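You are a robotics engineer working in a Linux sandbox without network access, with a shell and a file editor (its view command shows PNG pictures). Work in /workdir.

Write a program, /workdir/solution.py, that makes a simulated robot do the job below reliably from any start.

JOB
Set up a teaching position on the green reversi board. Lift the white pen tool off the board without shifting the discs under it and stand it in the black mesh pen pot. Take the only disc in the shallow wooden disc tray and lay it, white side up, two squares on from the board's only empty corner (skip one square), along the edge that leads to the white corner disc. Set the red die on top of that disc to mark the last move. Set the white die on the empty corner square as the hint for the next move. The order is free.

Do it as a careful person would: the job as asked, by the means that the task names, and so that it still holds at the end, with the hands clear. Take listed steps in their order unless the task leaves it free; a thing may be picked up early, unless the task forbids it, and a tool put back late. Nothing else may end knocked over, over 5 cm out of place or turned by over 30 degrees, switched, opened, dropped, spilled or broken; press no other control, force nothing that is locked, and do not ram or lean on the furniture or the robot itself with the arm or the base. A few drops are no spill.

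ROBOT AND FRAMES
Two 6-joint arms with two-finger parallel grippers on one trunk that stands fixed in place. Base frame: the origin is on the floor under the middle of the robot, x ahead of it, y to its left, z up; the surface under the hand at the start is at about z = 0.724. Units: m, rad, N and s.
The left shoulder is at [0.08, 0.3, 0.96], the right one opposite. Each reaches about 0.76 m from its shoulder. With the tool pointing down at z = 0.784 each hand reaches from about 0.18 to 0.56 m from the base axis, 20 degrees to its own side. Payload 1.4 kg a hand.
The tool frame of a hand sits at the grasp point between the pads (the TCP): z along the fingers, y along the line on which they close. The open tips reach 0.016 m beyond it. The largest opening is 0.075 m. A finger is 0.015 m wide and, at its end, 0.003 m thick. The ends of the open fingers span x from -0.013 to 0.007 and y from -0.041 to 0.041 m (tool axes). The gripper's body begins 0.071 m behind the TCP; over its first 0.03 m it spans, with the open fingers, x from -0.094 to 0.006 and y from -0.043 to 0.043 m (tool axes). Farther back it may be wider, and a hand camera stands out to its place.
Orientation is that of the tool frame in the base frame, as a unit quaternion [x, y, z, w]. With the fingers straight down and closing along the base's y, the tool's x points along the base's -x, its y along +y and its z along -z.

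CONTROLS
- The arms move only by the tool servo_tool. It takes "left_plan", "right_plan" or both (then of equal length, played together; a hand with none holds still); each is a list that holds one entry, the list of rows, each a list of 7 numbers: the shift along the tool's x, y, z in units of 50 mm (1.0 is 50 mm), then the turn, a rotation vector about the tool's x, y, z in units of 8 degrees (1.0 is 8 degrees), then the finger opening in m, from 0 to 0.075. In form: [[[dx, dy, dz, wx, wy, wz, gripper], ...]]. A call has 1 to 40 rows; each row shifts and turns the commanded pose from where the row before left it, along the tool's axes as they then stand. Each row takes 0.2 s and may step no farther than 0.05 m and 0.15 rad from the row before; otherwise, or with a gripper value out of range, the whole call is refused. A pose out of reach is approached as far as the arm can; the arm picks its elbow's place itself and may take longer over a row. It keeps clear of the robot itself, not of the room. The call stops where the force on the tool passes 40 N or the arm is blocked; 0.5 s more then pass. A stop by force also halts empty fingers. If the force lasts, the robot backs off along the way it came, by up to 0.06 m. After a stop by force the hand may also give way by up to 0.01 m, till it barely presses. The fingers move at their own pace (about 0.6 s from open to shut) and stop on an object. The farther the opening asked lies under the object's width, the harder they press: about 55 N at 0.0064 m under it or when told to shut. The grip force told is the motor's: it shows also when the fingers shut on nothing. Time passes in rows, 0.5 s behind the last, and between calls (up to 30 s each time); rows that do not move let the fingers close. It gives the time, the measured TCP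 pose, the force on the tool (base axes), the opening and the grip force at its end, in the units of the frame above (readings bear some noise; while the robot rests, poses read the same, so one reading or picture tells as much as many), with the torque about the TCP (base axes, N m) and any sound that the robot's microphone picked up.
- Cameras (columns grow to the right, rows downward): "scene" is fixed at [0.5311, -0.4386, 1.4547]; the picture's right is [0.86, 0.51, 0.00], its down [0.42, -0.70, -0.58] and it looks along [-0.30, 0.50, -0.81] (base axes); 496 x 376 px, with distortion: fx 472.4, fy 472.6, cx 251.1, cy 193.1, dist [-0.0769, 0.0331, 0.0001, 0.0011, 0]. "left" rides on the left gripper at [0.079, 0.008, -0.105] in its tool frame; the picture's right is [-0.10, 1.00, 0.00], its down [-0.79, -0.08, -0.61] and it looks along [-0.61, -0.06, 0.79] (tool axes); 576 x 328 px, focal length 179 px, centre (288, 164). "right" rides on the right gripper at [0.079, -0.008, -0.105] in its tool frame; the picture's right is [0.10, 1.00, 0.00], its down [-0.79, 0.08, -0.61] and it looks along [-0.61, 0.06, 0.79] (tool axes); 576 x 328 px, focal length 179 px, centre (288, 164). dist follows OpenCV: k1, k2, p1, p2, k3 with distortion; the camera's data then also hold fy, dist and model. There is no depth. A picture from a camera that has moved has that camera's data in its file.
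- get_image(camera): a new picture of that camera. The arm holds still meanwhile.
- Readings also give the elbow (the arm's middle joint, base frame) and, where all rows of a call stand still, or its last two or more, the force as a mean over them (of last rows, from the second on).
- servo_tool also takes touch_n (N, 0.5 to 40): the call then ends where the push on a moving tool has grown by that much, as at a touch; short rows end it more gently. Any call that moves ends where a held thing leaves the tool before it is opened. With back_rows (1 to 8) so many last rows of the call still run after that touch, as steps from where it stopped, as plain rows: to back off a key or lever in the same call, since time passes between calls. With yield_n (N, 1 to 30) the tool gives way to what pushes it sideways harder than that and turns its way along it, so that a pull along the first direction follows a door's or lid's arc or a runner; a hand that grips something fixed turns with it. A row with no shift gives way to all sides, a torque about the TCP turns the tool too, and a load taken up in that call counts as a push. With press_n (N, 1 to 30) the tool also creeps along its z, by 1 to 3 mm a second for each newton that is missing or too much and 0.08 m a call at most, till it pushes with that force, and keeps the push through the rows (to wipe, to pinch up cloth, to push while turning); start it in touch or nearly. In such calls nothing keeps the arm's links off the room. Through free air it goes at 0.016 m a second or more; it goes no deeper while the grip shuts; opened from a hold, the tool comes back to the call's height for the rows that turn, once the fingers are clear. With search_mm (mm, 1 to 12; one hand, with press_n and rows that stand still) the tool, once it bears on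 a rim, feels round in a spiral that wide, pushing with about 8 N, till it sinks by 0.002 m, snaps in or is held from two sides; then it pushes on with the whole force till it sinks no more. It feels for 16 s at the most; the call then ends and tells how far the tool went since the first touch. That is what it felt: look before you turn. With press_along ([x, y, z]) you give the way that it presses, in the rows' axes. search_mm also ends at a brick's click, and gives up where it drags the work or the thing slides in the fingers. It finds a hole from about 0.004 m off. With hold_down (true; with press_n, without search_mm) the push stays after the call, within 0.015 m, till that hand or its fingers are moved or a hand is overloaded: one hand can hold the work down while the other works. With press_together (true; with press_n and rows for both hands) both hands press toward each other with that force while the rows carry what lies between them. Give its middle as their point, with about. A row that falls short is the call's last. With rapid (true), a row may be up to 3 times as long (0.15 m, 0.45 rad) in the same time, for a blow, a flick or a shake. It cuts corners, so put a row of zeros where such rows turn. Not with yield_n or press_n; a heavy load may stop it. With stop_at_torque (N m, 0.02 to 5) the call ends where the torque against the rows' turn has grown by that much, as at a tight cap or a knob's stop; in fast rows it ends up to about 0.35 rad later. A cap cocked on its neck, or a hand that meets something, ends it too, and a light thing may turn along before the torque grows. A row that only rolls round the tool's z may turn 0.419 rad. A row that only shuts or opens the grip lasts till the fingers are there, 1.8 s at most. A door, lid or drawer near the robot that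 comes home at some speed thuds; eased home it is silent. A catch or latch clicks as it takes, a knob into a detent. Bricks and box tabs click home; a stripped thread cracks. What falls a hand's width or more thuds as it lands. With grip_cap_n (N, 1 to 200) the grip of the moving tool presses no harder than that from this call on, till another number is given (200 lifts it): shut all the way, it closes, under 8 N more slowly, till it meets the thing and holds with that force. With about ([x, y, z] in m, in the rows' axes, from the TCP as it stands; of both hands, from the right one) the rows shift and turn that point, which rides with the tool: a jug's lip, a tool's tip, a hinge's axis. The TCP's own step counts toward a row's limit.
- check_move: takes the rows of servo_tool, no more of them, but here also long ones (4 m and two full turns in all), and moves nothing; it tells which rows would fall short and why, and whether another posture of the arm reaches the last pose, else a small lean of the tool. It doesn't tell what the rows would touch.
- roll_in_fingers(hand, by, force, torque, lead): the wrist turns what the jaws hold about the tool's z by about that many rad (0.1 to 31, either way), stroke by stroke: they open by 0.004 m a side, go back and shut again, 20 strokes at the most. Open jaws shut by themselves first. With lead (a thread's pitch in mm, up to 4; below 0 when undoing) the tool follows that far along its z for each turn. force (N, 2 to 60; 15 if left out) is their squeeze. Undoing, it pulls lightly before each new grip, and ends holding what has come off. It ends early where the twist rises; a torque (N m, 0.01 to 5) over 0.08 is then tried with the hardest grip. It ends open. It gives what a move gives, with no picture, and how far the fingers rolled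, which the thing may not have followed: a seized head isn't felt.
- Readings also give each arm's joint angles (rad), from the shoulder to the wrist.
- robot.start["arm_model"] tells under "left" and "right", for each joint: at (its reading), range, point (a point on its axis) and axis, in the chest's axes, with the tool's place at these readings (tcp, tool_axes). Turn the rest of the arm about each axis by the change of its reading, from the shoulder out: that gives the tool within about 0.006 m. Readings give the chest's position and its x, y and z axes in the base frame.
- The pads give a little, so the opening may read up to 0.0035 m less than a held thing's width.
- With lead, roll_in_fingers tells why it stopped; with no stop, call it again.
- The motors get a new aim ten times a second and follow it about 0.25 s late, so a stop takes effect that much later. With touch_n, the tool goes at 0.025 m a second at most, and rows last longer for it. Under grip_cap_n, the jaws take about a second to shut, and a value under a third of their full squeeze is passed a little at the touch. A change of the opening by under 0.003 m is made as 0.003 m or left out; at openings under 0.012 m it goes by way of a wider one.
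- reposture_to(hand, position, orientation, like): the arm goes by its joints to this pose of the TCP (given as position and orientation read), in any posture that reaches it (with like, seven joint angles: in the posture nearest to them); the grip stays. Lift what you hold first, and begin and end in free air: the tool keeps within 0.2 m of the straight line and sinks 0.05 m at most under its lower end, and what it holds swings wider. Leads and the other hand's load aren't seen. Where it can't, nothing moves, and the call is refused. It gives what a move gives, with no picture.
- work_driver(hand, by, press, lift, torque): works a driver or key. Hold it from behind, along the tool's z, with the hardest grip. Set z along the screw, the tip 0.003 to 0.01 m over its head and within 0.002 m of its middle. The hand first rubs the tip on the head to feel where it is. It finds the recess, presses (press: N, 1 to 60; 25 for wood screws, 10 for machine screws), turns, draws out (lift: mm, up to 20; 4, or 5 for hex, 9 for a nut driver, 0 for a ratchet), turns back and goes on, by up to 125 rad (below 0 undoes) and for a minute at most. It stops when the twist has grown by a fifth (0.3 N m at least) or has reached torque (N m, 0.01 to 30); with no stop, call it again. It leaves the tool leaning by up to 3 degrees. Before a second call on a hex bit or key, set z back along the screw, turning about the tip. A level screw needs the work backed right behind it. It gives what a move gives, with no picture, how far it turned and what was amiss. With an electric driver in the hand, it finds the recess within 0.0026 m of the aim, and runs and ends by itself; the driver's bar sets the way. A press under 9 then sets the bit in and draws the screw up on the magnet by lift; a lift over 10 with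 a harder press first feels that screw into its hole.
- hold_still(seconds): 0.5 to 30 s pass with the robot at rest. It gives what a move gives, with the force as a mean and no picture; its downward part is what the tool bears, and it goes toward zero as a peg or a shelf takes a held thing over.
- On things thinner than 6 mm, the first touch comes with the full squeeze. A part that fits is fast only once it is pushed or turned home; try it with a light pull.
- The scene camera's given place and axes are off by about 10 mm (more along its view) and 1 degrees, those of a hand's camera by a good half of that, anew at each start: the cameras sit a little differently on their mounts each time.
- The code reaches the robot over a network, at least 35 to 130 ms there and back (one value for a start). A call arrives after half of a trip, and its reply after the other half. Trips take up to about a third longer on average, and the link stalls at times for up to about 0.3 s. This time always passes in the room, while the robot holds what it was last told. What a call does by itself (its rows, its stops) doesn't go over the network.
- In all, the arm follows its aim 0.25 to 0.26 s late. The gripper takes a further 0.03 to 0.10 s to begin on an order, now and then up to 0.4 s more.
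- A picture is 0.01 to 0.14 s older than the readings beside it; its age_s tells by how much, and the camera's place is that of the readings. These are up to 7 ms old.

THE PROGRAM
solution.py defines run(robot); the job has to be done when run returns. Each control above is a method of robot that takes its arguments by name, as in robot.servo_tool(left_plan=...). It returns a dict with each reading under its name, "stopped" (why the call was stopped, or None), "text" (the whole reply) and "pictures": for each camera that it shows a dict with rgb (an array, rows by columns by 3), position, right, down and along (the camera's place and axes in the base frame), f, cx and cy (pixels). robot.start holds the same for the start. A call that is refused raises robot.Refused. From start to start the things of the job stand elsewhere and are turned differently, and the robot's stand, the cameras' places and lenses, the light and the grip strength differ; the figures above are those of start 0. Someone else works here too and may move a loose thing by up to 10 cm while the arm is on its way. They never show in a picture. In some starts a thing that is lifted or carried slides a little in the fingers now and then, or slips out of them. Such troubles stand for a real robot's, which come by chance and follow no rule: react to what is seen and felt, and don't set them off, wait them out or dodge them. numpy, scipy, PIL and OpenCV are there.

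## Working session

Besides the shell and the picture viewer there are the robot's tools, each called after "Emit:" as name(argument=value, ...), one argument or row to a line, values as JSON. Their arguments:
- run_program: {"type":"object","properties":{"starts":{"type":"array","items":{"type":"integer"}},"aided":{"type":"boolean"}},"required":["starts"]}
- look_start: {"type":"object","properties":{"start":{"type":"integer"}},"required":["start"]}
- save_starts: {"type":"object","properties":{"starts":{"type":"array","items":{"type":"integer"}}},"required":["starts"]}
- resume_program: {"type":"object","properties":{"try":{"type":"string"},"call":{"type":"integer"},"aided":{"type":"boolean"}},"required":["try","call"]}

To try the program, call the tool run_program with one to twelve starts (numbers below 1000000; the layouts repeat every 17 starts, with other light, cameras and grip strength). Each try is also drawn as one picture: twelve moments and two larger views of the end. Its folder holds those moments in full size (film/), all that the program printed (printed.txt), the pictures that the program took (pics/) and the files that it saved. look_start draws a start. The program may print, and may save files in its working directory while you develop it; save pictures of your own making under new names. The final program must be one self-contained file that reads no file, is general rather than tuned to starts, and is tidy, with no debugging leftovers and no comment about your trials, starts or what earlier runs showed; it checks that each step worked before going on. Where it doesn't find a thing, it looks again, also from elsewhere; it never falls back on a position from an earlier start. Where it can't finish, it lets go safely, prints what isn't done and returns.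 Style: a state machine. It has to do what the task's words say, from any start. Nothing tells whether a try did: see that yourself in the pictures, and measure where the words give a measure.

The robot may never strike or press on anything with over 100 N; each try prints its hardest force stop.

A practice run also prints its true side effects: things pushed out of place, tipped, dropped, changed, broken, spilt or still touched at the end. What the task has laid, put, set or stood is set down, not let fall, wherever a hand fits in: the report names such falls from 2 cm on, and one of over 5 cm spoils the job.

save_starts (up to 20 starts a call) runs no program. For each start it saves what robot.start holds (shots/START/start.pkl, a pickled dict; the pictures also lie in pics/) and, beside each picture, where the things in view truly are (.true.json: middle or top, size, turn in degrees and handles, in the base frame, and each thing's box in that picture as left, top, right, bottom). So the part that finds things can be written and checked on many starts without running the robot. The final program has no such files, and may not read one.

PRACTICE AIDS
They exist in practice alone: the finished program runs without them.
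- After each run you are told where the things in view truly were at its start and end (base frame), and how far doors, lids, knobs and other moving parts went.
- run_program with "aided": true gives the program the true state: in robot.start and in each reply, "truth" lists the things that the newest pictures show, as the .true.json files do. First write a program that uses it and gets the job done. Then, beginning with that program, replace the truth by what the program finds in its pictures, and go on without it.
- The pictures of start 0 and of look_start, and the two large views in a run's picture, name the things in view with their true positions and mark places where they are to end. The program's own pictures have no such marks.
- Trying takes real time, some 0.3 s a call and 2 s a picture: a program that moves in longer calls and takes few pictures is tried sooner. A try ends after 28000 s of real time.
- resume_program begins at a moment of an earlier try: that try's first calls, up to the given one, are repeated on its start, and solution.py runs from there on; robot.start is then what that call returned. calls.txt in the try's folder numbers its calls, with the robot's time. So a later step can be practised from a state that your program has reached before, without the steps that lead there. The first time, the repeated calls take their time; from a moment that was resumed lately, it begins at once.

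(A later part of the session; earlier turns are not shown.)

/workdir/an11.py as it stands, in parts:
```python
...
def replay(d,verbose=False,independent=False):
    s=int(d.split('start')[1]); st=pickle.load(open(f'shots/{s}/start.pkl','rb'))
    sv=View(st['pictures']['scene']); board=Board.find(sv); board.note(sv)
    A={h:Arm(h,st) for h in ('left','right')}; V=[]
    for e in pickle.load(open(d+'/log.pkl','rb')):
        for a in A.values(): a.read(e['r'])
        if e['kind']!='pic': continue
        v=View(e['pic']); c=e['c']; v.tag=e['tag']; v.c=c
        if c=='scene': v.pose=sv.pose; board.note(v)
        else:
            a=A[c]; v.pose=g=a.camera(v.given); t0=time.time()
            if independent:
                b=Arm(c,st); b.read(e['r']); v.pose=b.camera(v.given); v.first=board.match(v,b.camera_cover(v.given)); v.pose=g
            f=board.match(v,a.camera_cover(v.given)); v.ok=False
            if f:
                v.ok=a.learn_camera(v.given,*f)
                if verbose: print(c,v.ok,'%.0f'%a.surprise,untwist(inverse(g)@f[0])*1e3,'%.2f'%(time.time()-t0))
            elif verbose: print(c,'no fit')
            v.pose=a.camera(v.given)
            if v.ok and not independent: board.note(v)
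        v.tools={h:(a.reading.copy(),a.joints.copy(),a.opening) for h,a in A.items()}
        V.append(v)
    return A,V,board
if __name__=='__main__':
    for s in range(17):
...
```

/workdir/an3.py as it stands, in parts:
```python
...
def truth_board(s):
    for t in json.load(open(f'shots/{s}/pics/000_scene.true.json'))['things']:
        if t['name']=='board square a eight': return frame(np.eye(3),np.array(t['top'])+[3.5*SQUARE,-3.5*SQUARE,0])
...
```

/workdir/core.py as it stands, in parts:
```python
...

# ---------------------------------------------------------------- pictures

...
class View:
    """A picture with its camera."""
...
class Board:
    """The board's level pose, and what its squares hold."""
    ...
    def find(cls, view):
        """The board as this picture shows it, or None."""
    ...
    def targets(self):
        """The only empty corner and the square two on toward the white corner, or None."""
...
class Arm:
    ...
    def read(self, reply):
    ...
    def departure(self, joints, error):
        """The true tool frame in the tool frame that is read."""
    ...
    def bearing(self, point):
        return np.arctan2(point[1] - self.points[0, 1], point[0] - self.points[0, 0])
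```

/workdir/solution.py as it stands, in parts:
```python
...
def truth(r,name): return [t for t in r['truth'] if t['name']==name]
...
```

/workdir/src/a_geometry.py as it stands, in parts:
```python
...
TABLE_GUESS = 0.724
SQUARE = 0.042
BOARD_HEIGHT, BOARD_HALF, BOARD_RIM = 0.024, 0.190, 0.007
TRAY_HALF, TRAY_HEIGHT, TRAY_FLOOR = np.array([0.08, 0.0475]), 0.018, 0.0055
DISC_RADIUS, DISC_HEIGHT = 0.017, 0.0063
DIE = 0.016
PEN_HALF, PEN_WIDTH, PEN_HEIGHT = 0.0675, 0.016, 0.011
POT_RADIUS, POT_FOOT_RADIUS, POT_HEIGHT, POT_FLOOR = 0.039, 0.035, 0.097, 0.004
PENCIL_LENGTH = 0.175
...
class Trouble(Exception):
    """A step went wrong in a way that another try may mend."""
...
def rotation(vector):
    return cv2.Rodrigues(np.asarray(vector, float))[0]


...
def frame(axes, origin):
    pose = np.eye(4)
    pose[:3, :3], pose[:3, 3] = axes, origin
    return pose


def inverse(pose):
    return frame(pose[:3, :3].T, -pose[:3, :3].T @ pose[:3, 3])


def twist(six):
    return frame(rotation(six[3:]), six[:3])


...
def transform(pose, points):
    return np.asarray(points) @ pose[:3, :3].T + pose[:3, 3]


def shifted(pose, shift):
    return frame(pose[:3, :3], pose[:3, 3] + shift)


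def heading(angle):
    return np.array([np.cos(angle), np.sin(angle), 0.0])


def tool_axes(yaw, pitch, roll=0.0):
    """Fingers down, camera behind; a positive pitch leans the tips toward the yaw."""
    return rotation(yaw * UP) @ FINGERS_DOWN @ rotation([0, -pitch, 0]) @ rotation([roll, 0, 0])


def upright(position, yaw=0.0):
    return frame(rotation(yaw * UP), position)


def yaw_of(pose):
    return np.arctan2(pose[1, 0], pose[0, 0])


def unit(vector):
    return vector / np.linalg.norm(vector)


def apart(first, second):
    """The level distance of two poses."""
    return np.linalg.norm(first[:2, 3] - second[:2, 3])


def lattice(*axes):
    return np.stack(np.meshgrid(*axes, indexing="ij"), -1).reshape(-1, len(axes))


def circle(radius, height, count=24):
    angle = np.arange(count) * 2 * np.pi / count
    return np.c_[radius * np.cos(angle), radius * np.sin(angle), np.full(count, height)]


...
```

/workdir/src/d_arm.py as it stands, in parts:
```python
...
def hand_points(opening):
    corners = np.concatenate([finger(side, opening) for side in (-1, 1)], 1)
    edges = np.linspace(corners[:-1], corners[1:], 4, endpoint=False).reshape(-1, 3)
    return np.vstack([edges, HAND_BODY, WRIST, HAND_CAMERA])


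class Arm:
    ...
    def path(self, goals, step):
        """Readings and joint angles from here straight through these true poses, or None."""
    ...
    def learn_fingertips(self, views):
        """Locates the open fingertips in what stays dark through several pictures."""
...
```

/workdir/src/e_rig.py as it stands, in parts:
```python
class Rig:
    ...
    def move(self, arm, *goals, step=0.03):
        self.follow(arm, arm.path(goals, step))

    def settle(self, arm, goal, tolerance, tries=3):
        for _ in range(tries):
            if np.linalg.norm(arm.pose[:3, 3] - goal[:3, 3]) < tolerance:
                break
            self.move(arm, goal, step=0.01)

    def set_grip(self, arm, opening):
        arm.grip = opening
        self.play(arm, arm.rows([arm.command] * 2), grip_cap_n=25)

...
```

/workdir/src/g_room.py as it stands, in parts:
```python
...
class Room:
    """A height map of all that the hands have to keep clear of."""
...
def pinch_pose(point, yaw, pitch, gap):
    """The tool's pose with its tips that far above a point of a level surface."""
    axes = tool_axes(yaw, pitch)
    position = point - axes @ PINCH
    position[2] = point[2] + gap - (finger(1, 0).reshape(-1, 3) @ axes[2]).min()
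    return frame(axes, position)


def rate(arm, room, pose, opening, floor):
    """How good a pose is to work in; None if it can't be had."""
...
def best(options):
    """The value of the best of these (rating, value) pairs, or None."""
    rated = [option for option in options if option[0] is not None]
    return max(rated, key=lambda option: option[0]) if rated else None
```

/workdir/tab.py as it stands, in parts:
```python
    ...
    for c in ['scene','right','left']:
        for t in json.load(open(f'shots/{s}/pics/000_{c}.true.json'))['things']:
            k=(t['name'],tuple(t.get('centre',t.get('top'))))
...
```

```bash
cd /workdir && cat > src/f_things.py <<'E'
# ---------------------------------------------------------------- things

class Thing:
    """A thing to be moved. Its frame lies in the middle of its underside."""

    def __init__(self, parts, colour, width, gap, turns):
        self.parts, self.colour, self.width, self.gap = parts, colour, width, gap
        self.points = np.vstack(parts)
        self.turns = np.arange(turns) * 2 * np.pi / turns


CUBE = lattice([-DIE / 2, DIE / 2], [-DIE / 2, DIE / 2], [0, DIE])
PEN_BODY = lattice([-PEN_HALF, 0.033], [-PEN_WIDTH / 2, PEN_WIDTH / 2], [0, PEN_HEIGHT])
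PEN_POINT = lattice([0.033, PEN_HALF], [-0.002, 0.002], [0.0035, 0.0075])
THINGS = {
    "pen": Thing([PEN_BODY, PEN_POINT], "white", PEN_WIDTH, 0.003, 2),
    "disc": Thing([np.vstack([circle(DISC_RADIUS, 0), circle(DISC_RADIUS, DISC_HEIGHT)])], "white",
                  2 * DISC_RADIUS, 0.0003, 18),
    "red die": Thing([CUBE], "red", DIE, 0.0025, 4),
    "white die": Thing([CUBE], "white", DIE, 0.0025, 4),
}
POT = np.vstack([circle(POT_FOOT_RADIUS, 0), circle(POT_RADIUS, POT_HEIGHT)])


def walls(half, thickness, height):
    """The four walls of a flat box."""
    corners = [lattice([side * half[0], side * (half[0] - thickness)], [-half[1], half[1]], [0, height])
               for side in (-1, 1)]
    return corners + [lattice([-half[0], half[0]], [side * half[1], side * (half[1] - thickness)], [0, height])
                      for side in (-1, 1)]


def pencil_line(pot, angle):
    """Points along a pencil that leans across the pot toward that angle."""
    foot = POT_FLOOR * UP - (POT_FOOT_RADIUS - 0.002) * heading(angle)
    rim = POT_HEIGHT * UP + (POT_RADIUS - 0.006) * heading(angle)
    return pot[:3, 3] + foot + np.linspace(0, PENCIL_LENGTH, 15)[:, None] * unit(rim - foot)


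E
cat > src/h_job.py <<'E'
# ---------------------------------------------------------------- the job

class Job:
    """The state machine: each state is a method that returns the next state."""

    def __init__(self, robot):
        self.rig = Rig(robot)
        self.left, self.right = self.rig.arms["left"], self.rig.arms["right"]
        self.world = None
        self.tries = dict.fromkeys(THINGS, 0)
        self.open_steps = list(THINGS)
        self.troubles = 0
        self.name = self.arm = self.grasp = self.in_hand = None

    def run(self):
        state = self.calibrate
        while state is not None:
            try:
                state = state()
            except Trouble as trouble:
                print(f"Trouble: {trouble}.")
                self.troubles += 1
                state = self.recover if self.troubles < 12 else None
        print("Not done: " + ", ".join(self.open_steps) + "." if self.open_steps else "The position is set up.")

    # ------------------------------------------------------------ ways

    @property
    def table(self):
        return self.rig.board.table if self.rig.board else TABLE_GUESS

    def travel(self, arm, goal):
        """Goes to a pose by the lowest way that is clear."""
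        room, start = self.world and self.world.room(self.name), arm.pose
        points = hand_points(arm.opening)
        if self.in_hand is not None and arm is self.arm:
            points = np.vstack([points, transform(self.in_hand, THINGS[self.name].points)])
        options = []
        for height in (0, 0.07, 0.1, 0.14, 0.19, 0.25) if room else (0.22,):
            corners = [shifted(pose, max(0, self.table + height - pose[2, 3]) * UP) for pose in (start, goal)]
            rise, whole = arm.path(corners[:1], 0.03), arm.path(corners + [goal], 0.03)
            if whole is None:
                continue
            across = arm.path(corners, 0.03)[len(rise) - 1:]
            poses = [reading @ arm.departure(joints, arm.error) for reading, joints in across]
            clearance = min(room.clearance(transform(pose, points)).min() for pose in poses) if room else 1
            options.append((clearance, whole))
            if clearance > 0.016:
                break
        self.rig.follow(arm, best(options)[1] if options else None)

    def park(self, arm):
        side = np.sign(arm.points[0, 1])
        spot = np.r_[arm.points[0, :2], self.table + 0.26] + 0.22 * heading(0.4 * side)
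        if np.linalg.norm(arm.pose[:3, 3] - spot) > 0.05:
            self.travel(arm, frame(tool_axes(0.2 * side, 0), spot))

    def look_at(self, arm, target, turn=0.0, pitch=0.25, roll=0.0, distance=0.23):
        """A picture of the hand's camera, taken toward a point from the nearest pose within reach."""
        for lean in np.arange(pitch, 0.9, 0.12):
            axes = tool_axes(arm.bearing(target) + turn, lean, roll)
            pose = frame(axes, target - axes[:, 2] * distance / axes[2, 2] * -1)
            if arm.ease(pose) > 0.05:
                self.travel(arm, pose)
                break
        return self.rig.look(arm.name)

    def overview(self, arm, bearings):
        side = np.sign(arm.points[0, 1])
        shoulder = np.r_[arm.points[0, :2], self.table]
        return [self.look_at(arm, shoulder + 0.42 * heading(side * bearing)) for bearing in bearings]

    def lower(self, arm, goal, heights, way=UP):
        """Comes down in steps, since each step corrects the one before."""
        for height in heights:
            self.rig.move(arm, shifted(goal, height * way), step=0.01)

    def check_hold(self):
        width = THINGS[self.name].width
        if not width - 0.008 < self.arm.opening < width + 0.005:
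            raise Trouble(f"the {self.name} isn't in the {self.arm.name} hand")

    # ------------------------------------------------------------ states

    def calibrate(self):
        """Finds the board, and learns from its grid where the hands and cameras truly are."""
        rig = self.rig
        for arm in (self.left, self.right):
            self.park(arm)
        scene = rig.look("scene")
        rig.board = Board.find(scene)
        if rig.board is None:
            raise Trouble("the board isn't in view")
        rig.scene_pose = scene.pose
        rig.board.note(scene)
        for arm in (self.right, self.left):
            middle = rig.board.pose[:3, 3]
            target = middle - 0.12 * heading(arm.bearing(middle))
            side = np.sign(arm.points[0, 1])
            views = [self.look_at(arm, target, side * turn, pitch, roll, distance)
                     for turn, pitch, roll, distance in CALIBRATION_VIEWS]
            fitted = [view for view in views if view.fitted]
            for view in fitted:
                rig.board.note(view)
            if len(fitted) < 3 or not arm.learn_fingertips(views):
                raise Trouble(f"the {arm.name} hand's camera can't be calibrated")
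            self.park(arm)
        if rig.board.targets() is None:
            raise Trouble("the board's corners aren't clear")
        self.world = World(rig.board)
        return self.survey

    def survey(self):
        """Looks at the whole table and chooses the next open step."""
        self.name = None
        for arm in (self.right, self.left):
            self.park(arm)
        views = [self.rig.look("scene")] + self.overview(self.left, (-0.1, -0.7))
        self.world.recognise(views)
        self.open_steps = [name for name in THINGS if not self.world.in_place(name)]
        if not self.open_steps:
            self.park(self.left)
            return None
        self.name = self.open_steps[0]
        self.tries[self.name] += 1
        if self.tries[self.name] > 3:
            return None
        return self.approach

    def approach(self):
        """Goes above the thing until a look from there finds it where it is expected."""
        name, thing = self.name, THINGS[self.name]
        for _ in range(4):
            self.arm, self.grasp = plan_grasp(self.rig.arms, self.world, name)
            self.park(self.left if self.arm is self.right else self.right)
            self.travel(self.arm, shifted(self.grasp, HOVER * UP))
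            self.rig.set_grip(self.arm, thing.width + SPARE)
            if self.aim():
                return self.pick
        raise Trouble(f"the {name} doesn't stay in its place")

    def aim(self):
        """Corrects the grasp by a close look; False if the thing has been moved."""
        before = self.world.where[self.name]
        now = self.world.look_closer(self.name, self.rig.look(self.arm.name))
        if now is None:
            raise Trouble(f"the {self.name} isn't where it was")
        self.grasp = now @ inverse(before) @ self.grasp
        return apart(now, before) < 0.012

    def pick(self):
        arm = self.arm
        self.lower(arm, self.grasp, (0.02,))
        if not self.aim():
            self.rig.move(arm, shifted(arm.pose, 0.03 * UP))
            return self.approach
        self.lower(arm, self.grasp, (0.009, 0.003, 0))
        self.rig.settle(arm, self.grasp, 0.0015, 2)
        self.rig.look(arm.name)
        self.rig.set_grip(arm, 0.0)
        self.check_hold()
        self.in_hand = pinched(arm.pose, self.world.where[self.name], THINGS[self.name])
        self.rig.move(arm, shifted(self.grasp, 0.01 * UP), shifted(self.grasp, HOVER * UP), step=0.008)
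        self.check_hold()
        return self.hand_over if self.name == "pen" else self.place

    def place(self):
        arm, thing = self.arm, THINGS[self.name]
        goal = plan_release(arm, self.world, self.name, self.in_hand)
        self.travel(arm, shifted(goal, HOVER * UP))
        self.check_hold()
        self.rig.look(arm.name)
        self.lower(arm, goal, (0.018,))
        self.rig.look(arm.name)
        self.lower(arm, goal, (0.008, 0.003, -0.0005))
        self.rig.settle(arm, goal, 0.0015, 2)
        self.check_hold()
        self.rig.look(arm.name)
        self.rig.set_grip(arm, thing.width + 0.012)
        self.in_hand = None
        self.rig.move(arm, shifted(goal, 0.01 * UP), shifted(goal, HOVER * UP), step=0.01)
        return self.survey

    def hand_over(self):
        giver, taker = self.right, self.left
        offer, grasp = plan_hand_over(giver, taker, self.world, self.in_hand)
        self.travel(giver, offer)
        self.rig.settle(giver, offer, 0.002, 2)
        self.check_hold()
        self.rig.look(giver.name)
        self.rig.set_grip(taker, PEN_WIDTH + 0.03)
        pen = giver.pose @ self.in_hand
        back = -pen[:3, 0]
        self.travel(taker, shifted(pen @ grasp, 0.06 * back))
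        self.rig.look("scene")
        self.rig.look(taker.name)
        self.lower(taker, pen @ grasp, (0.035,), back)
        self.rig.look(taker.name)
        self.lower(taker, pen @ grasp, (0.015, 0.005, 0), back)
        self.rig.look(taker.name)
        self.rig.look(giver.name)
        self.rig.set_grip(taker, 0.0)
        self.arm, self.in_hand = taker, pinched(taker.pose, pen, THINGS["pen"])
        self.check_hold()
        self.rig.set_grip(giver, PEN_WIDTH + 0.03)
        self.rig.move(giver, giver.pose @ twist([0, 0, -0.06, 0, 0, 0]), step=0.015)
        self.check_hold()
        self.park(giver)
        return self.insert

    def insert(self):
        arm = self.arm
        pen = plan_insertion(arm, self.world, self.in_hand)
        goal, back = pen @ inverse(self.in_hand), -pen[:3, 0]
        self.travel(arm, shifted(goal, 0.13 * back))
        self.rig.look("scene")
        self.rig.look(arm.name)
        self.lower(arm, goal, (0.11,), back)
        self.rig.look(arm.name)
        self.lower(arm, goal, (0.08, 0.04, 0.012, -0.002), back)
        self.check_hold()
        self.rig.look("scene")
        self.rig.look(arm.name)
        self.rig.set_grip(arm, PEN_WIDTH + 0.03)
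        self.in_hand = None
        self.rig.move(arm, shifted(goal, 0.07 * UP), step=0.012)
        return self.survey

    def recover(self):
        self.in_hand = None
        for arm in (self.left, self.right):
            self.rig.set_grip(arm, WIDE_OPEN)
        return self.survey if self.world else self.calibrate


def run(robot):
    Job(robot).run()
E
python3 - <<'E'
s=open('/workdir/src/a_geometry.py').read()
s=s.replace('''UP = np''','''HOVER = 0.04  # height above a grasp at which the hand travels and looks
SPARE = 0.016  # opening beyond a thing's width
# Turn, pitch and roll of the tool in rad, and its height over the board in m.
CALIBRATION_VIEWS = [(0.0, 0.25, 0.0, 0.2), (0.8, 0.1, 0.2, 0.17), (-0.9, 0.45, -0.2, 0.17), (0.3, 0.55, 0.0, 0.1)]

UP = np''',1)
open('/workdir/src/a_geometry.py','w').write(s)
s=open('/workdir/src/h_job.py').read()
s=s.replace("target - axes[:, 2] * distance / axes[2, 2] * -1","target + axes[:, 2] * distance / axes[2, 2]")
open('/workdir/src/h_job.py','w').write(s)
E
cat >> src/g_room.py <<'E'
def pinched(tool, pose, thing):
    """A thing's pose in the tool frame once the fingers have centred and squared it."""
    local = inverse(tool) @ pose
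    across = [local[:3, :3] @ heading(turn + np.pi / 2) for turn in thing.turns]
    nearest = max(across, key=lambda axis: axis[1])
    middle = thing.points[:, 2].max() / 2 * UP
    if thing is THINGS["pen"]:
        middle[0] = transform(inverse(local), PINCH)[0]
    axes = rotation(np.cross(nearest, [0, 1, 0])) @ local[:3, :3]
    return frame(axes, transform(local, middle) * [1, 0, 1] - axes @ middle)


def release_options(arm, world, name, in_hand):
    thing, room, target = THINGS[name], world.room(name), world.target(name)
    ahead = -inverse(in_hand)[:3, 0]
    for turn in np.radians(np.arange(-100, 101, 20)):
        yaw = arm.bearing(target) + turn - np.arctan2(ahead[1], ahead[0])
        pose = upright(target, yaw) @ inverse(in_hand)
        yield rate(arm, room, pose, thing.width + 0.012, target[2]), pose


def plan_release(arm, world, name, in_hand):
    choice = best(release_options(arm, world, name, in_hand))
    if choice is None:
        raise Trouble(f"the {name}'s place is out of reach")
    return choice[1]


def plan_grasp(arms, world, name):
    """The arm and the tool's pose for a grasp from which the thing can be set down level."""
    thing, room, pose = THINGS[name], world.room(name), world.where[name]
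    if name == "pen":
        arm, point = arms["right"], transform(pose, [0.012, 0, 0])
        grasps = [(pitch, pinch_pose(point, yaw_of(pose) + np.pi, pitch, thing.gap))
                  for pitch in np.radians([5, 12, 20, 28])]
        options = [(rate(arm, room, grasp, thing.width + SPARE, point[2]), pitch, grasp) for pitch, grasp in grasps]
        choice = best((None if rating is None else rating - pitch, grasp) for rating, pitch, grasp in options)
        if choice:
            return arm, choice[1]
        raise Trouble("the pen is out of reach")
    for arm in arms.values():
        options = []
        for pitch in np.radians([6, 14, 20, 26, 32]):
            grasps = [pinch_pose(pose[:3, 3], yaw_of(pose) + turn, pitch, thing.gap) for turn in thing.turns]
            take = best((rate(arm, room, grasp, thing.width + SPARE, pose[2, 3]), grasp) for grasp in grasps)
            leave = take and best(release_options(arm, world, name, inverse(take[1]) @ pose))
            if leave:
                options.append((take[0] + leave[0] - 2 * (pitch - 0.3) ** 2, take[1]))
        if options:
            return arm, best(options)[1]
    raise Trouble(f"the {name} is out of reach")


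def pen_upright(position, lean, spin):
    """The pen with its point down; lean is a rotation vector, position is its middle."""
    axes = rotation(lean) @ rotation(spin * UP) @ rotation([0, np.pi / 2, 0])
    return frame(axes, position - axes @ (PEN_HEIGHT / 2 * UP))


def plan_hand_over(giver, taker, world, in_hand):
    """The giver's pose with the pen's tail up, and the taker's pose in the pen's frame."""
    room, options = world.room("pen"), []
    grasps = []
    for quarter in range(4):
        axes = rotation([quarter * np.pi / 2, 0, 0]) @ rotation([0, np.pi / 2 - 0.4, 0])
        grasps.append(frame(axes, [0.02 - PEN_HALF, 0, PEN_HEIGHT / 2] - axes @ PINCH))
    for x, y, height, yaw, pitch in itertools.product((0.34, 0.42), (-0.03, 0.05), (0.13, 0.16), (0.8, 1.2, 1.57),
                                                      (1.3, 1.55)):
        offer = frame(tool_axes(yaw, pitch), [x, y, world.board.table + height])
        clear = room.clearance(transform(offer, np.vstack([hand_points(0.05), transform(in_hand, PEN_POINT)]))).min()
        ease = giver.ease(offer) if clear > 0.02 else -1
        if ease < 0.05:
            continue
        for grasp in grasps:
            take = offer @ in_hand @ grasp
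            gap = cdist(transform(offer, hand_points(0.05)), transform(take, hand_points(0.05))).min()
            both = min(ease, taker.ease(take), taker.ease(shifted(take, 0.06 * UP))) if gap > 0.02 else -1
            if both > 0.05:
                options.append((2 * min(both, 0.4) + 10 * min(gap, 0.04) - take[2, 2] - 2 * height, (offer, grasp)))
    if not options:
        raise Trouble("the hands can't meet")
    return best(options)[1]


def plan_insertion(arm, world, in_hand):
    """The pen's pose on the pot's floor, clear of the pencil and leaning the way it will rest."""
    pot, room, stands = world.where["pot"][:3, 3], world.room("pen"), []
    steps = np.linspace(0, 1, 12)[:, None]
    for foot, mouth in itertools.product(circle(0.019, POT_FLOOR, 16), circle(0.02, POT_HEIGHT, 16)):
        way = (mouth - foot) * [1, 1, 0]
        if not 0.012 < np.linalg.norm(way) < 0.032:
            continue
        rest = next(spot for spot in mouth + np.arange(0, 0.04, 0.001)[:, None] * unit(way)
                    if np.linalg.norm(spot[:2]) > POT_RADIUS - PEN_WIDTH / 2)
        swept = pot + np.vstack([foot + steps * (top - foot) for top in (mouth, rest)])
        clearance = cdist(swept, world.pencil).min() if world.pencil is not None else 1
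        stands.append((min(clearance, 0.025), foot, unit(mouth - foot)))
    options = []
    for clearance, foot, up in sorted(stands, key=lambda stand: -stand[0])[:8]:
        for spin in np.radians(np.arange(0, 360, 30)):
            pen = pen_upright(pot + foot + PEN_HALF * up, np.cross(UP, up), spin)
            tool = pen @ inverse(in_hand)
            freedom = room.freedom(tool, PEN_WIDTH + 0.03, world.board.table)
            ease = min(arm.ease(tool), arm.ease(shifted(tool, 0.13 * up))) if freedom > 0.4 else -1
            if ease > 0.05:
                options.append((100 * clearance - 1 / min(freedom, 2.5) + 2 * min(ease, 0.3), pen))
    if not options:
        raise Trouble("the pot is out of reach")
    return best(options)[1]


E
cat > world_stub.py <<'E'
class World:
    def __init__(self, board):
        self.board, self.where, self.pencil = board, {}, None
        self.corner, self.square = board.targets()
        self.others=[]
    def target(self, name):
        return {"disc": self.square, "white die": self.corner,
                "red die": self.where["disc"][:3, 3] + DISC_HEIGHT * UP}[name]
    def in_place(self, name):
        if name not in self.where: return False
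        if name == "pen":
            return apart(self.where[name], self.where["pot"]) < 0.04
        return np.linalg.norm(self.where[name][:3, 3] - self.target(name)) < 0.008
    def recognise(self, views):
        for n,p in DEV.poses().items():
            if n in THINGS or n in ('pot','tray'): self.where[n]=p
            if n=='gel': self.others=[transform(p,circle(0.022,0.1)),transform(p,lattice([0.03,0.15],[-0.17,0.0],[0.14]))]
        self.pencil=pencil_line(self.where['pot'],0.0)
    def look_closer(self,name,view):
        p=DEV.poses()[name]; o=self.where[name]
        d=inverse(o)@p
        if name!='pen':
            step=2*np.pi/len(THINGS[name].turns); p=p@upright([0,0,0],-np.round(yaw_of(d)/step)*step)
        self.where[name]=p; return p
    def room(self, without):
        board = self.board
        solids = [transform(board.pose, lattice(*[[-BOARD_HALF, BOARD_HALF]] * 2, [0]))]
        solids += [transform(board.pose, wall) for wall in walls([BOARD_HALF] * 2, BOARD_HALF - 4 * SQUARE - 0.001, BOARD_RIM)]
        solids += [transform(board.pose, cell + circle(DISC_RADIUS, DISC_HEIGHT)) for cell in board.CELLS[board.empty <= 0]]
        solids += [transform(self.where['pot'],POT)]+[transform(self.where['tray'],w) for w in walls(TRAY_HALF,0.005,TRAY_HEIGHT)]
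        solids += [p+lattice(*[[-0.005,0.005]]*3) for p in self.pencil]+self.others
        solids += [transform(self.where[n],t.points) for n,t in THINGS.items() if n!=without and n in self.where and not (n=='pen' and self.in_place(n))]
        return Room(board.table, solids)

E
cat > dev.py <<'E'

# ================= development wrapper =================
import pickle, time, sys, traceback
np.set_printoptions(precision=1, suppress=True, linewidth=220)
class Dev:
    def __init__(s): s.truth={}; s.views=[]; s.job=None; s.state=''; s.calls=0; s.dice=None; s.Bt=None; s.t=0; s.events=[]
    def note(s, reply):
        T=reply.get('truth')
        if not T: return
        s.raw=T; s.fresh=set()
        for t in T:
            if t['name']=='board square a eight': s.Bt=frame(np.eye(3),np.array(t['top'])+[3.5*SQUARE,-3.5*SQUARE,0])
        if s.Bt is None: return
        dice=[t for t in T if t['name']=='dice']
        def put(n,t): s.truth[n]=t; s.fresh.add(n)
        if s.dice is None and len(dice)==2: s.dice=True; put('red die',dice[0]); put('white die',dice[1])
        elif len(dice)==2: put('red die',dice[0]); put('white die',dice[1])
        elif len(dice)==1 and s.dice:
            d=[np.linalg.norm(np.subtract(s.truth[n]['centre'],dice[0]['centre'])) for n in ('red die','white die')]
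            n=('red die','white die')[int(np.argmin(d))]
            if min(d)>0.003 and s.job.name in ('red die','white die'): n=s.job.name
            put(n,dice[0])
        for t in T:
            n={'pen tool':'pen','pen pot':'pot','disc tray':'tray','hand gel cap':'gel','pencil':'pencil'}.get(t['name'])
            if n and 'centre' in t: put(n,t)
            if t['name']=='reversi disc':
                c=np.array(t['centre'])-s.Bt[:3,3]
                if not (c[0]<-0.085 and c[1]<0.125 and abs(c[2]-0.003)<0.002): put('disc',t)
    def W(s):
        return s.job.rig.board.pose@inverse(s.Bt)
    def poses(s):
        out={}
        if s.Bt is None or not s.job.rig.board: return out
        for n,t in s.truth.items():
            z=t['foot_top_z'][0] if n!='gel' else 0.724
            out[n]=s.W()@upright([*t['centre'][:2],z],np.radians(t['yaw']) if n!='gel' else 0)
        return out
    def centres(s):
        return {n:transform(s.W(),t['centre']) for n,t in s.truth.items()} if s.Bt is not None and s.job.rig.board else {}
DEV=Dev()
class Proxy:
    def __init__(s,r): s.r=r; s.start=r.start; s.Refused=r.Refused
    def servo_tool(s,**k):
        r=s.r.servo_tool(**k); DEV.calls+=1; DEV.t=r['time']; DEV.reply=r
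        extra=[l for l in r['text'].split('\n') if not l.startswith(('left_','right_','chest','time'))]
        if extra: print('   [%d] text'%DEV.calls,extra)
        return r
    def get_image(s,**k):
        r=s.r.get_image(**k); DEV.calls+=1; DEV.note(r); DEV.pic=r['pictures'][k['camera']]; return r
_look=Rig.look
def look(self,camera):
    v=_look(self,camera); j=DEV.job
    DEV.views.append(dict(call=DEV.calls,camera=camera,pic=DEV.pic,pose=v.pose,fitted=v.fitted,hidden=np.packbits(v.hidden),state=DEV.state,name=j.name,
        arm=j.arm and j.arm.name,in_hand=j.in_hand,tools={h:(a.pose,a.opening) for h,a in self.arms.items()},truth=DEV.poses(),centres=DEV.centres(),raw=dict(DEV.truth),fresh=set(getattr(DEV,'fresh',()))))
    msg='   [%d] look %s fit %s'%(DEV.calls,camera,v.fitted)
    if v.fitted and camera!='scene': msg+=' s%.0f'%self.arms[camera].surprise
    c=DEV.centres()
    if j.name in c and j.arm and DEV.state not in('survey',):
        msg+=' true in tool %s tilt %s'%(transform(inverse(j.arm.pose),c[j.name])*1e3,DEV.truth[j.name]['tilt'])
        if j.in_hand is not None: msg+=' held %s'%(transform(j.in_hand,[0,0,THINGS[j.name].points[:,2].max()/2])*1e3)
    print(msg); return v
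Rig.look=look
_follow=Rig.follow
def follow(self,arm,path):
    _follow(self,arm,path)
    print('   [%d] t%.0f %s %d rows to'%(DEV.calls,DEV.t,arm.name,len(path)-1),arm.pose[:3,3]*1e3,'err',(arm.reading[:3,3]-path[-1][0][:3,3])*1e3,'F',arm.force,'open %.1f'%(arm.opening*1e3))
Rig.follow=follow
def wrap(n):
    f=getattr(Job,n)
    def g(self):
        DEV.state=n; print('==',n,self.name,'cpu %.0f'%time.process_time()); return f(self)
    setattr(Job,n,g)
for n in STATES: wrap(n)
def run(robot):
    DEV.job=job=Job(Proxy(robot)); DEV.note(robot.start)
    try: job.run()
    except Exception: traceback.print_exc(file=sys.stdout)
    b=job.rig.board
    pickle.dump(dict(views=DEV.views,board=b and b.__dict__,arms={h:a.__dict__ for h,a in job.rig.arms.items()}),open('log.pkl','wb'))
E
cat > build.sh <<'E'
#!/bin/bash
cd /workdir
cat src/*.py > core.py
case $1 in
 stub) (cat core.py world_stub.py; echo "STATES='calibrate survey approach pick place hand_over insert recover'.split()"; cat dev.py) > solution.py;;
 dev) (cat core.py; echo "STATES='$(grep -o 'return self\.[a-z_]*$' src/*job.py | sed 's/.*self\.//' | sort -u | tr '\n' ' ') calibrate recover'.split(); STATES=[n for n in set(STATES) if callable(getattr(Job,n,0))]"; cat dev.py) > solution.py;;
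 final) cp core.py solution.py;;
esac
python3 -m py_compile solution.py
E
chmod +x build.sh; ./build.sh stub
cat > fake.py <<'E'
# kinematic stand-in, to try the planners without the simulator
import pickle,json,sys,time
import solution as S
from solution import *
def setup(s):
    st=pickle.load(open(f'shots/{s}/start.pkl','rb'))
    class R: start=st; Refused=RuntimeError
    job=Job(R); DEV.__init__(); DEV.job=job
    v=View(st['pictures']['scene']); job.rig.board=b=Board.find(v); b.note(v)
    T=json.load(open(f'shots/{s}/pics/000_scene.true.json'))['things']
    for c in ('left','right'): T+= [t for t in json.load(open(f'shots/{s}/pics/000_{c}.true.json'))['things'] if t['name'] not in [u['name'] for u in T]]
    DEV.note({'truth':T}); b.pose=DEV.Bt; b.top=0.748; b.table=0.724
    b.targets=lambda:tuple(transform(b.pose,b.CELLS[[7,23]]))
    job.world=World(b); job.world.recognise([]); return job
def ypr(T): 
    z=T[:3,2]; y=T[:3,1]; return 'p%s yaw %.0f pitch %.0f'%(T[:3,3]*1e3,np.degrees(np.arctan2(y[1],y[0])-np.pi/2),np.degrees(np.arccos(-z[2])))
if __name__=='__main__':
  for s in map(int,sys.argv[1:]):
    job=setup(s); w=job.world; print('start',s)
    for n in THINGS:
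        t0=time.time()
        try:
            arm,g=plan_grasp(job.rig.arms,w,n); H=pinched(g,w.where[n],THINGS[n]); print(' ',n,arm.name,ypr(g),end=' -> ')
            if n=='pen':
                o,k=plan_hand_over(job.right,job.left,w,H); print(ypr(o),'|',ypr(o@H@k),end=' | ')
                p=plan_insertion(job.left,w,inverse(k)); print(ypr(p@k),-p[:3,0]*100,end=''); w.where[n]=p
            else:
                r=plan_release(arm,w,n,H); print(ypr(r),end=''); w.where[n]=r@H
        except Trouble as e: print(n,e,end='')
        print(' %.1fs'%(time.time()-t0))
E
python3 fake.py 0 13 10 4 7 3
```

```text
start 0
  pen right p[ 369.  -174.   773.3] yaw 90 pitch 5 -> p[340. -30. 854.] yaw 90 pitch 74 | p[335.4   8.  916.2] yaw -0 pitch 30 | p[413.3 361.1 851.8] yaw -30 pitch 31 [-15.8   1.   98.7] 1.2s
  disc left p[338.8 200.2 745.6] yaw -10 pitch 6 -> p[406.8   8.2 764.6] yaw -80 pitch 6 0.5s
  red die left p[485.2 122.7 742.9] yaw -64 pitch 20 -> p[403.9   9.6 773.2] yaw -40 pitch 20 0.5s
  white die left p[422.3 241.9 742.2] yaw 54 pitch 32 -> p[316.8   5.7 766.2] yaw 12 pitch 32 0.4s
start 13
  pen right p[ 469.  -274.   773.3] yaw 90 pitch 5 -> p[340. -30. 854.] yaw 90 pitch 74 | p[335.4   8.  916.2] yaw -0 pitch 30 | p[513.3 261.1 851.8] yaw -30 pitch 31 [-15.8   1.   98.7] 1.4s
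disc the disc is out of reach 0.1s
red die the red die is out of reach 0.5s
  white die left p[520.2 151.1 742.6] yaw 70 pitch 26 -> p[424.6 -88.  766.6] yaw -107 pitch 26 0.4s
start 10
  pen right p[ 419.  -224.   773.3] yaw 90 pitch 5 -> p[340. -30. 854.] yaw 90 pitch 74 | p[335.4   8.  916.2] yaw -0 pitch 30 | p[463.3 311.1 851.8] yaw -30 pitch 31 [-15.8   1.   98.7] 1.4s
disc the disc is out of reach 0.1s
red die the red die is out of reach 0.7s
white die the white die is out of reach 0.1sTraceback (most recent call last):
  File "/workdir/fake.py", line 19, in <module>
    job=setup(s); w=job.world; print('start',s)
  File "/workdir/fake.py", line 14, in setup
    job.world=World(b); job.world.recognise([]); return job
                        ~~~~~~~~~~~~~~~~~~~^^^^
  File "/workdir/solution.py", line 1140, in recognise
    self.pencil=pencil_line(self.where['pot'],0.0)
                            ~~~~~~~~~~^^^^^^^
KeyError: 'pot'
```

```bash
cd /workdir && python3 - <<'E'
s=open('fake.py').read()
s=s.replace("    b.targets=lambda","""    v4=View(pickle.load(open('shots/4/start.pkl','rb'))['pictures']['scene']); b4=Board.find(v4); b4.note(v4); b.votes=b4.votes
    a8=transform(b.pose,b.CELLS[7])
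    for n,o,z,y in (('pot',(0.107,0.333),0.724,-90),('gel',(0.235,0.213),0.724,0),('tray',(0.017,0.193),0.724,-90),('disc',(0.017,0.193),0.7295,0),('pen',(0.046,-0.168),0.754,-90)):
        DEV.truth.setdefault(n,dict(centre=[a8[0]+o[0],a8[1]+o[1],0],foot_top_z=[z,0],yaw=y))
    b.targets=lambda""").replace("for n in THINGS:\n","for n in [n for n in THINGS if n in w.where]:\n")
open('fake.py','w').write(s)
E
python3 fake.py 13 10 4 7 3 12 5 14 16
```

```text
start 13
  pen right p[ 469.  -274.   773.3] yaw 90 pitch 5 -> p[340. -30. 854.] yaw 90 pitch 74 | p[335.4   8.  916.2] yaw -0 pitch 30 | p[513.3 261.1 851.8] yaw -30 pitch 31 [-15.8   1.   98.7] 1.4s
disc the disc is out of reach 0.1s
red die the red die is out of reach 0.4s
  white die left p[520.2 151.1 742.6] yaw 70 pitch 26 -> p[424.6 -88.  766.6] yaw -107 pitch 26 0.3s
start 10
  pen right p[ 419.  -224.   773.3] yaw 90 pitch 5 -> p[340. -30. 854.] yaw 90 pitch 74 | p[335.4   8.  916.2] yaw -0 pitch 30 | p[463.3 311.1 851.8] yaw -30 pitch 31 [-15.8   1.   98.7] 1.4s
disc the disc is out of reach 0.1s
red die the red die is out of reach 0.5s
white die the white die is out of reach 0.0s
start 4
  pen right p[ 469.  -174.   773.3] yaw 90 pitch 5 -> p[340. -30. 854.] yaw 90 pitch 74 | p[335.4   8.  916.2] yaw -0 pitch 30 | p[513.3 361.1 851.8] yaw -30 pitch 31 [-15.8   1.   98.7] 1.4s
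  disc right p[ 504.  -247.8  764.7] yaw 43 pitch 20 -> p[507.3   2.9 764.7] yaw -266 pitch 20 0.4s
  red die left p[562.7  96.4 742.9] yaw -36 pitch 20 -> p[503.6   9.3 773.2] yaw -33 pitch 20 0.4s
  white die left p[548.5 149.4 743. ] yaw -29 pitch 14 -> p[420.1   6.9 767. ] yaw 1 pitch 14 0.5s
start 7
  pen right p[ 419.  -274.   773.3] yaw 90 pitch 5 -> p[340. -30. 854.] yaw 90 pitch 74 | p[335.4   8.  916.2] yaw -0 pitch 30 | p[463.3 261.1 851.8] yaw -30 pitch 31 [-15.8   1.   98.7] 1.3s
  disc right p[ 457.2 -214.3  764.4] yaw -44 pitch 26 -> p[456.8 -98.3 764.4] yaw 88 pitch 26 0.3s
  red die left p[382.4  -2.2 742.9] yaw -67 pitch 20 -> p[454.1 -90.1 773.2] yaw -45 pitch 20 0.6s
  white die left p[478.1 -12.9 742.6] yaw -102 pitch 26 -> p[374.9 -88.1 766.6] yaw -111 pitch 26 0.5s
start 3
  pen right p[ 469.  -224.   773.3] yaw 90 pitch 5 -> p[340. -30. 854.] yaw 90 pitch 74 | p[335.4   8.  916.2] yaw -0 pitch 30 | p[513.3 311.1 851.8] yaw -30 pitch 31 [-15.8   1.   98.7] 1.4s
  disc left p[434.8 150.9 745.4] yaw -10 pitch 26 -> p[505.9 -37.9 764.4] yaw -78 pitch 26 0.6s
red die the red die is out of reach 0.0s
  white die left p[533.2 143.8 742.6] yaw 25 pitch 26 -> p[424.2 -37.9 766.6] yaw -103 pitch 26 0.5s
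start 12
  pen right p[ 469.  -224.   773.3] yaw 90 pitch 5 -> p[340. -30. 854.] yaw 90 pitch 74 | p[335.4   8.  916.2] yaw -0 pitch 30 | p[513.3 311.1 851.8] yaw -30 pitch 31 [-15.8   1.   98.7] 1.4s
  disc left p[434.8 150.9 745.4] yaw -10 pitch 26 -> p[505.9 -37.9 764.4] yaw -78 pitch 26 0.6s
  red die left p[573.1 155.1 742.6] yaw 21 pitch 26 -> p[502.8 -39.8 772.9] yaw -38 pitch 26 0.5s
  white die left p[528.4  37.1 742.6] yaw -105 pitch 26 -> p[424.2 -37.9 766.6] yaw -103 pitch 26 0.5s
start 5
  pen right p[ 469.  -224.   773.3] yaw 90 pitch 5 -> p[340. -30. 854.] yaw 90 pitch 74 | p[335.4   8.  916.2] yaw -0 pitch 30 | p[513.3 311.1 851.8] yaw -30 pitch 31 [-15.8   1.   98.7] 1.4s
  disc left p[434.8 150.9 745.4] yaw -10 pitch 26 -> p[505.9 -37.9 764.4] yaw -78 pitch 26 0.6s
  red die left p[419.5  36.  742.6] yaw -73 pitch 26 -> p[502.8 -39.8 772.9] yaw -38 pitch 26 0.6s
  white die left p[518.3 154.  743. ] yaw 20 pitch 14 -> p[422.7 -40.1 767. ] yaw -83 pitch 14 0.5s
start 14
  pen right p[ 419.  -224.   773.3] yaw 90 pitch 5 -> p[340. -30. 854.] yaw 90 pitch 74 | p[335.4   8.  916.2] yaw -0 pitch 30 | p[463.3 311.1 851.8] yaw -30 pitch 31 [-15.8   1.   98.7] 1.3s
  disc left p[387.5 151.5 745.8] yaw -30 pitch 14 -> p[456.5 -40.1 764.8] yaw -81 pitch 14 0.6s
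red die the red die is out of reach 0.1s
  white die left p[545.7 176.8 742.2] yaw -7 pitch 32 -> p[367.6 -46.4 766.2] yaw 32 pitch 32 0.3s
start 16
  pen right p[ 419.  -274.   773.3] yaw 90 pitch 5 -> p[340. -30. 854.] yaw 90 pitch 74 | p[335.4   8.  916.2] yaw -0 pitch 30 | p[463.3 261.1 851.8] yaw -30 pitch 31 [-15.8   1.   98.7] 1.3s
disc the disc is out of reach 0.1s
red die the red die is out of reach 0.3s
  white die left p[508.1 -12.2 742.6] yaw -20 pitch 26 -> p[367.8 -93.8 766.6] yaw 9 pitch 26 0.4s
```

```bash
cd /workdir && python3 - <<'E'
from core import *
import pickle
v4=View(pickle.load(open('shots/4/start.pkl','rb'))['pictures']['scene']); b4=Board.find(v4); b4.note(v4); print((b4.empty>0).astype(int).reshape(8,8)); print(np.flatnonzero(b4.empty>0).tolist())
s=open('dev.py').read()
s=s.replace("if not (c[0]<-0.085 and c[1]<0.125 and abs(c[2]-0.003)<0.002): put('disc',t)","d=np.linalg.norm(Board.CELLS+[0,0,0.003]-c,axis=1); k=int(d.argmin())\n                if k in %s or d[k]>0.012 or abs(c[2]-0.003)>0.002: put('disc',t)"%np.flatnonzero(b4.empty>0).tolist())
open('dev.py','w').write(s)
s=open('world_stub.py').read()
s=s.replace("lattice([0.03,0.15],[-0.17,0.0],[0.14])","lattice([0.06,0.15],[-0.14,-0.03],[0.12])")
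open('world_stub.py','w').write(s)
E
./build.sh stub; python3 fake.py 13 10 7 16 14 | cut -c1-150
```

```text
[[0 0 0 0 0 0 1 1]
 [0 0 0 0 0 0 0 1]
 [0 0 0 0 0 0 1 1]
 [0 0 0 0 0 0 0 1]
 [0 0 0 0 0 0 0 1]
 [0 0 0 0 0 0 0 0]
 [1 0 0 1 1 0 0 1]
 [0 0 0 1 1 0 1 0]]
[6, 7, 15, 22, 23, 31, 39, 48, 51, 52, 55, 59, 60, 62]
start 13
  pen right p[ 469.  -274.   773.3] yaw 90 pitch 5 -> p[340. -30. 854.] yaw 90 pitch 74 | p[335.4   8.  916.2] yaw -0 pitch 30 | p[513.3 261.1 851.8] 
  disc left p[433.7 101.1 745. ] yaw -10 pitch 32 -> p[506.  -86.7 764. ] yaw -81 pitch 32 0.8s
  red die left p[568.   90.4 742.6] yaw -40 pitch 26 -> p[503.  -89.5 772.9] yaw -41 pitch 26 0.6s
  white die left p[520.2 151.1 742.6] yaw 70 pitch 26 -> p[424.6 -88.  766.6] yaw -107 pitch 26 0.5s
start 10
  pen right p[ 419.  -224.   773.3] yaw 90 pitch 5 -> p[340. -30. 854.] yaw 90 pitch 74 | p[335.4   8.  916.2] yaw -0 pitch 30 | p[463.3 311.1 851.8] 
  disc left p[387.5 151.5 745.8] yaw -30 pitch 14 -> p[456.5 -40.1 764.8] yaw -81 pitch 14 0.8s
  red die left p[519.  181.  742.9] yaw -14 pitch 20 -> p[453.9 -40.3 773.2] yaw -41 pitch 20 0.7s
white die the white die is out of reach 0.1s
start 7
  pen right p[ 419.  -274.   773.3] yaw 90 pitch 5 -> p[340. -30. 854.] yaw 90 pitch 74 | p[335.4   8.  916.2] yaw -0 pitch 30 | p[463.3 261.1 851.8] 
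  disc left p[386.  100.7 745.7] yaw -10 pitch 20 -> p[456.6 -88.9 764.7] yaw -85 pitch 20 0.8s
  red die left p[382.4  -2.2 742.9] yaw -67 pitch 20 -> p[454.1 -90.1 773.2] yaw -45 pitch 20 0.8s
  white die left p[478.1 -12.9 742.6] yaw -102 pitch 26 -> p[374.9 -88.1 766.6] yaw -111 pitch 26 0.8s
start 16
  pen right p[ 419.  -274.   773.3] yaw 90 pitch 5 -> p[340. -30. 854.] yaw 90 pitch 74 | p[335.4   8.  916.2] yaw -0 pitch 30 | p[463.3 261.1 851.8] 
  disc left p[386.  100.7 745.7] yaw -10 pitch 20 -> p[456.6 -88.9 764.7] yaw -85 pitch 20 0.8s
  red die left p[547.6  83.1 742.2] yaw -1 pitch 32 -> p[452.5 -88.5 772.5] yaw -45 pitch 32 0.4s
  white die left p[508.1 -12.2 742.6] yaw -20 pitch 26 -> p[367.8 -93.8 766.6] yaw 9 pitch 26 0.5s
start 14
  pen right p[ 419.  -224.   773.3] yaw 90 pitch 5 -> p[340. -30. 854.] yaw 90 pitch 74 | p[335.4   8.  916.2] yaw -0 pitch 30 | p[463.3 311.1 851.8] 
  disc left p[387.5 151.5 745.8] yaw -30 pitch 14 -> p[456.5 -40.1 764.8] yaw -81 pitch 14 0.8s
red die the red die is out of reach 0.1s
  white die left p[545.7 176.8 742.2] yaw -7 pitch 32 -> p[367.6 -46.4 766.2] yaw 32 pitch 32 0.5s
```

Emit:
run_program(
  starts=[0],
  aided=true,
)

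```text
start 0: the program ran to its end; ended at 59 s after 22 calls; force stops 0; side effects: none; picture: runs/007_start0/film.png
truly, at the start (base frame, m): pen tool middle [0.369, -0.161, 0.76], turned -90.0 degrees; pen pot top [0.43, 0.34, 0.728], turned -90.0 degrees; reversi disc middle [0.34, 0.2, 0.733], turned -90.0 degrees; board square a six top [0.407, 0.007, 0.748], turned -90.0 degrees; dice middle [0.487, 0.119, 0.732], turned -64.0 degrees; dice middle [0.426, 0.247, 0.732], turned -36.0 degrees; board square a eight top [0.323, 0.007, 0.748], turned -90.0 degrees; pencil middle [0.447, 0.34, 0.801], turned -90.0 degrees; pen pot middle [0.43, 0.34, 0.773], turned -90.0 degrees; reversi disc middle [0.322, -0.079, 0.751], turned 78.0 degrees; hand gel cap middle [0.558, 0.22, 0.805], turned -70.0 degrees; reversi disc middle [0.365, -0.033, 0.751], turned 179.0 degrees; reversi disc middle [0.363, -0.076, 0.751], turned -70.0 degrees; reversi disc middle [0.321, -0.118, 0.751], turned -171.0 degrees; disc tray middle [0.34, 0.2, 0.733], turned -90.0 degrees; reversi disc middle [0.364, -0.12, 0.751], turned 41.0 degrees
truly, at the end (base frame, m): pen tool middle [0.369, -0.161, 0.76], turned -90.0 degrees; reversi disc middle [0.34, 0.2, 0.733], turned -90.0 degrees; board square a six top [0.407, 0.007, 0.748], turned -90.0 degrees; dice middle [0.487, 0.119, 0.732], turned -64.0 degrees; dice middle [0.426, 0.247, 0.732], turned -36.0 degrees; board square a eight top [0.323, 0.007, 0.748], turned -90.0 degrees; reversi disc middle [0.325, -0.289, 0.751], turned 88.0 degrees; pencil middle [0.447, 0.34, 0.801], turned -90.0 degrees; reversi disc middle [0.366, -0.289, 0.751], turned -77.0 degrees; reversi disc middle [0.324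, -0.244, 0.751], turned 51.0 degrees; pen pot middle [0.43, 0.34, 0.773], turned -90.0 degrees; reversi disc middle [0.365, -0.247, 0.751], turned 14.0 degrees; reversi disc middle [0.41, -0.287, 0.751], turned -114.0 degrees; reversi disc middle [0.321, -0.203, 0.751], turned -23.0 degrees; reversi disc middle [0.407, -0.245, 0.751], turned -97.0 degrees; reversi disc middle [0.367, -0.201, 0.751], turned -134.0 degrees
bout the tool's z of: [2.269, -1.92]"]
   [12] t35 right 19 rows to [ 264.3 -384.9  980.3] err [ 0.9 -0.5 -0.4] F [-2.6  1.5 -1.5] open 75.0
   [13] text ["left joints allow a turn about the tool's z of: [2.094, -2.094]"]
   [13] t39 left 16 rows to [363.6 -12.9 944.5] err [ 0.1  0.3 -0.7] F [-3.9  4.5 -2.1] open 75.0
   [14] look left fit True s1
   [15] text ["left joints allow a turn about the tool's z of: [2.793, -1.396]"]
   [15] t43 left 10 rows to [380.2 -20.4 915.9] err [ 2.1 -0.8  1. ] F [-0.3 -1.   1.7] open 75.0
   [16] look left fit True s0
   [17] text ["left joints allow a turn about the tool's z of: [1.047, -3.142]"]
   [17] t48 left 21 rows to [370.   34.1 913.8] err [-0.2  0.2 -0.7] F [-0.3 -0.5  1.8] open 75.0
   [18] look left fit True s3
   [19] text ["left joints allow a turn about the tool's z of: [2.443, -1.745]"]
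   [19] t54 left 20 rows to [345.6 -21.8 845.1] err [ 0.7 -0.2 -0.2] F [ 1.7 -2.   1.9] open 75.0
   [20] look left fit True s3
   [21] text ["left joints allow a turn about the tool's z of: [1.92, -2.443]"]
   [21] t59 left 20 rows to [263.3 387.7 979.4] err [-0.6  1.6 -0.8] F [-2.8 -1.7 -1.5] open 75.0
== survey None cpu 4
   [22] look scene fit True
Traceback (most recent call last):
  File "solution.py", line 1234, in run
    try: job.run()
         ~~~~~~~^^
  File "solution.py", line 904, in run
    state = state()
  File "solution.py", line 1229, in g
    DEV.state=n; print('==',n,self.name,'cpu %.0f'%time.process_time()); return f(self)
                                                                                ~^^^^^^
  File "solution.py", line 1003, in survey
    views = [self.rig.look("scene")] + self.overview(self.left, (-0.1, -0.7))
                                       ~~~~~~~~~~~~~^^^^^^^^^^^^^^^^^^^^^^^^^
  File "solution.py", line 956, in overview
    return [self.look_at(arm, shoulder + 0.42 * heading(side * bearing)) for bearing in bearings]
            ~~~~~~~~~~~~^^^^^^^^^^^^^^^^^^^^^^^^^^^^^^^^^^^^^^^^^^^^^^^^
  File "solution.py", line 949, in look_at
    self.travel(arm, pose)
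    ~~~~~~~~~~~^^^^^^^^^^^
  File "solution.py", line 919, in travel
    room, start = self.world and self.world.room(self.name), arm.pose
                                 ~~~~~~~~~~~~~~~^^^^^^^^^^^
  File "solution.py", line 1152, in room
    solids += [transform(self.where['pot'],POT)]+[transform(self.where['tray'],w) for w in walls(TRAY_HALF,0.005,TRAY_HEIGHT)]
                         ~~~~~~~~~~^^^^^^^
KeyError: 'pot'
```

```bash
cd /workdir && python3 - <<'E'
s=open('dev.py').read()
s=s.replace("('left_','right_','chest','time')","('left_','right_','chest','time','left joints','right joints')")
s=s.replace("""def run(robot):
""","""def run(robot):
    real=sys.stdout; sys.stdout=open('trace.txt','w')
""").replace("""    b=job.rig.board
""","""    b=job.rig.board; sys.stdout.close(); sys.stdout=real
    print(''.join([l for l in open('trace.txt') if not l.startswith(('   [','=='))])[-900:])
""")
open('dev.py','w').write(s)
s=open('world_stub.py').read()
s=s.replace("        board = self.board\n","        board = self.board\n        if not self.where: return None\n")
open('world_stub.py','w').write(s)
E
./build.sh stub
```

```text
(no output)
```

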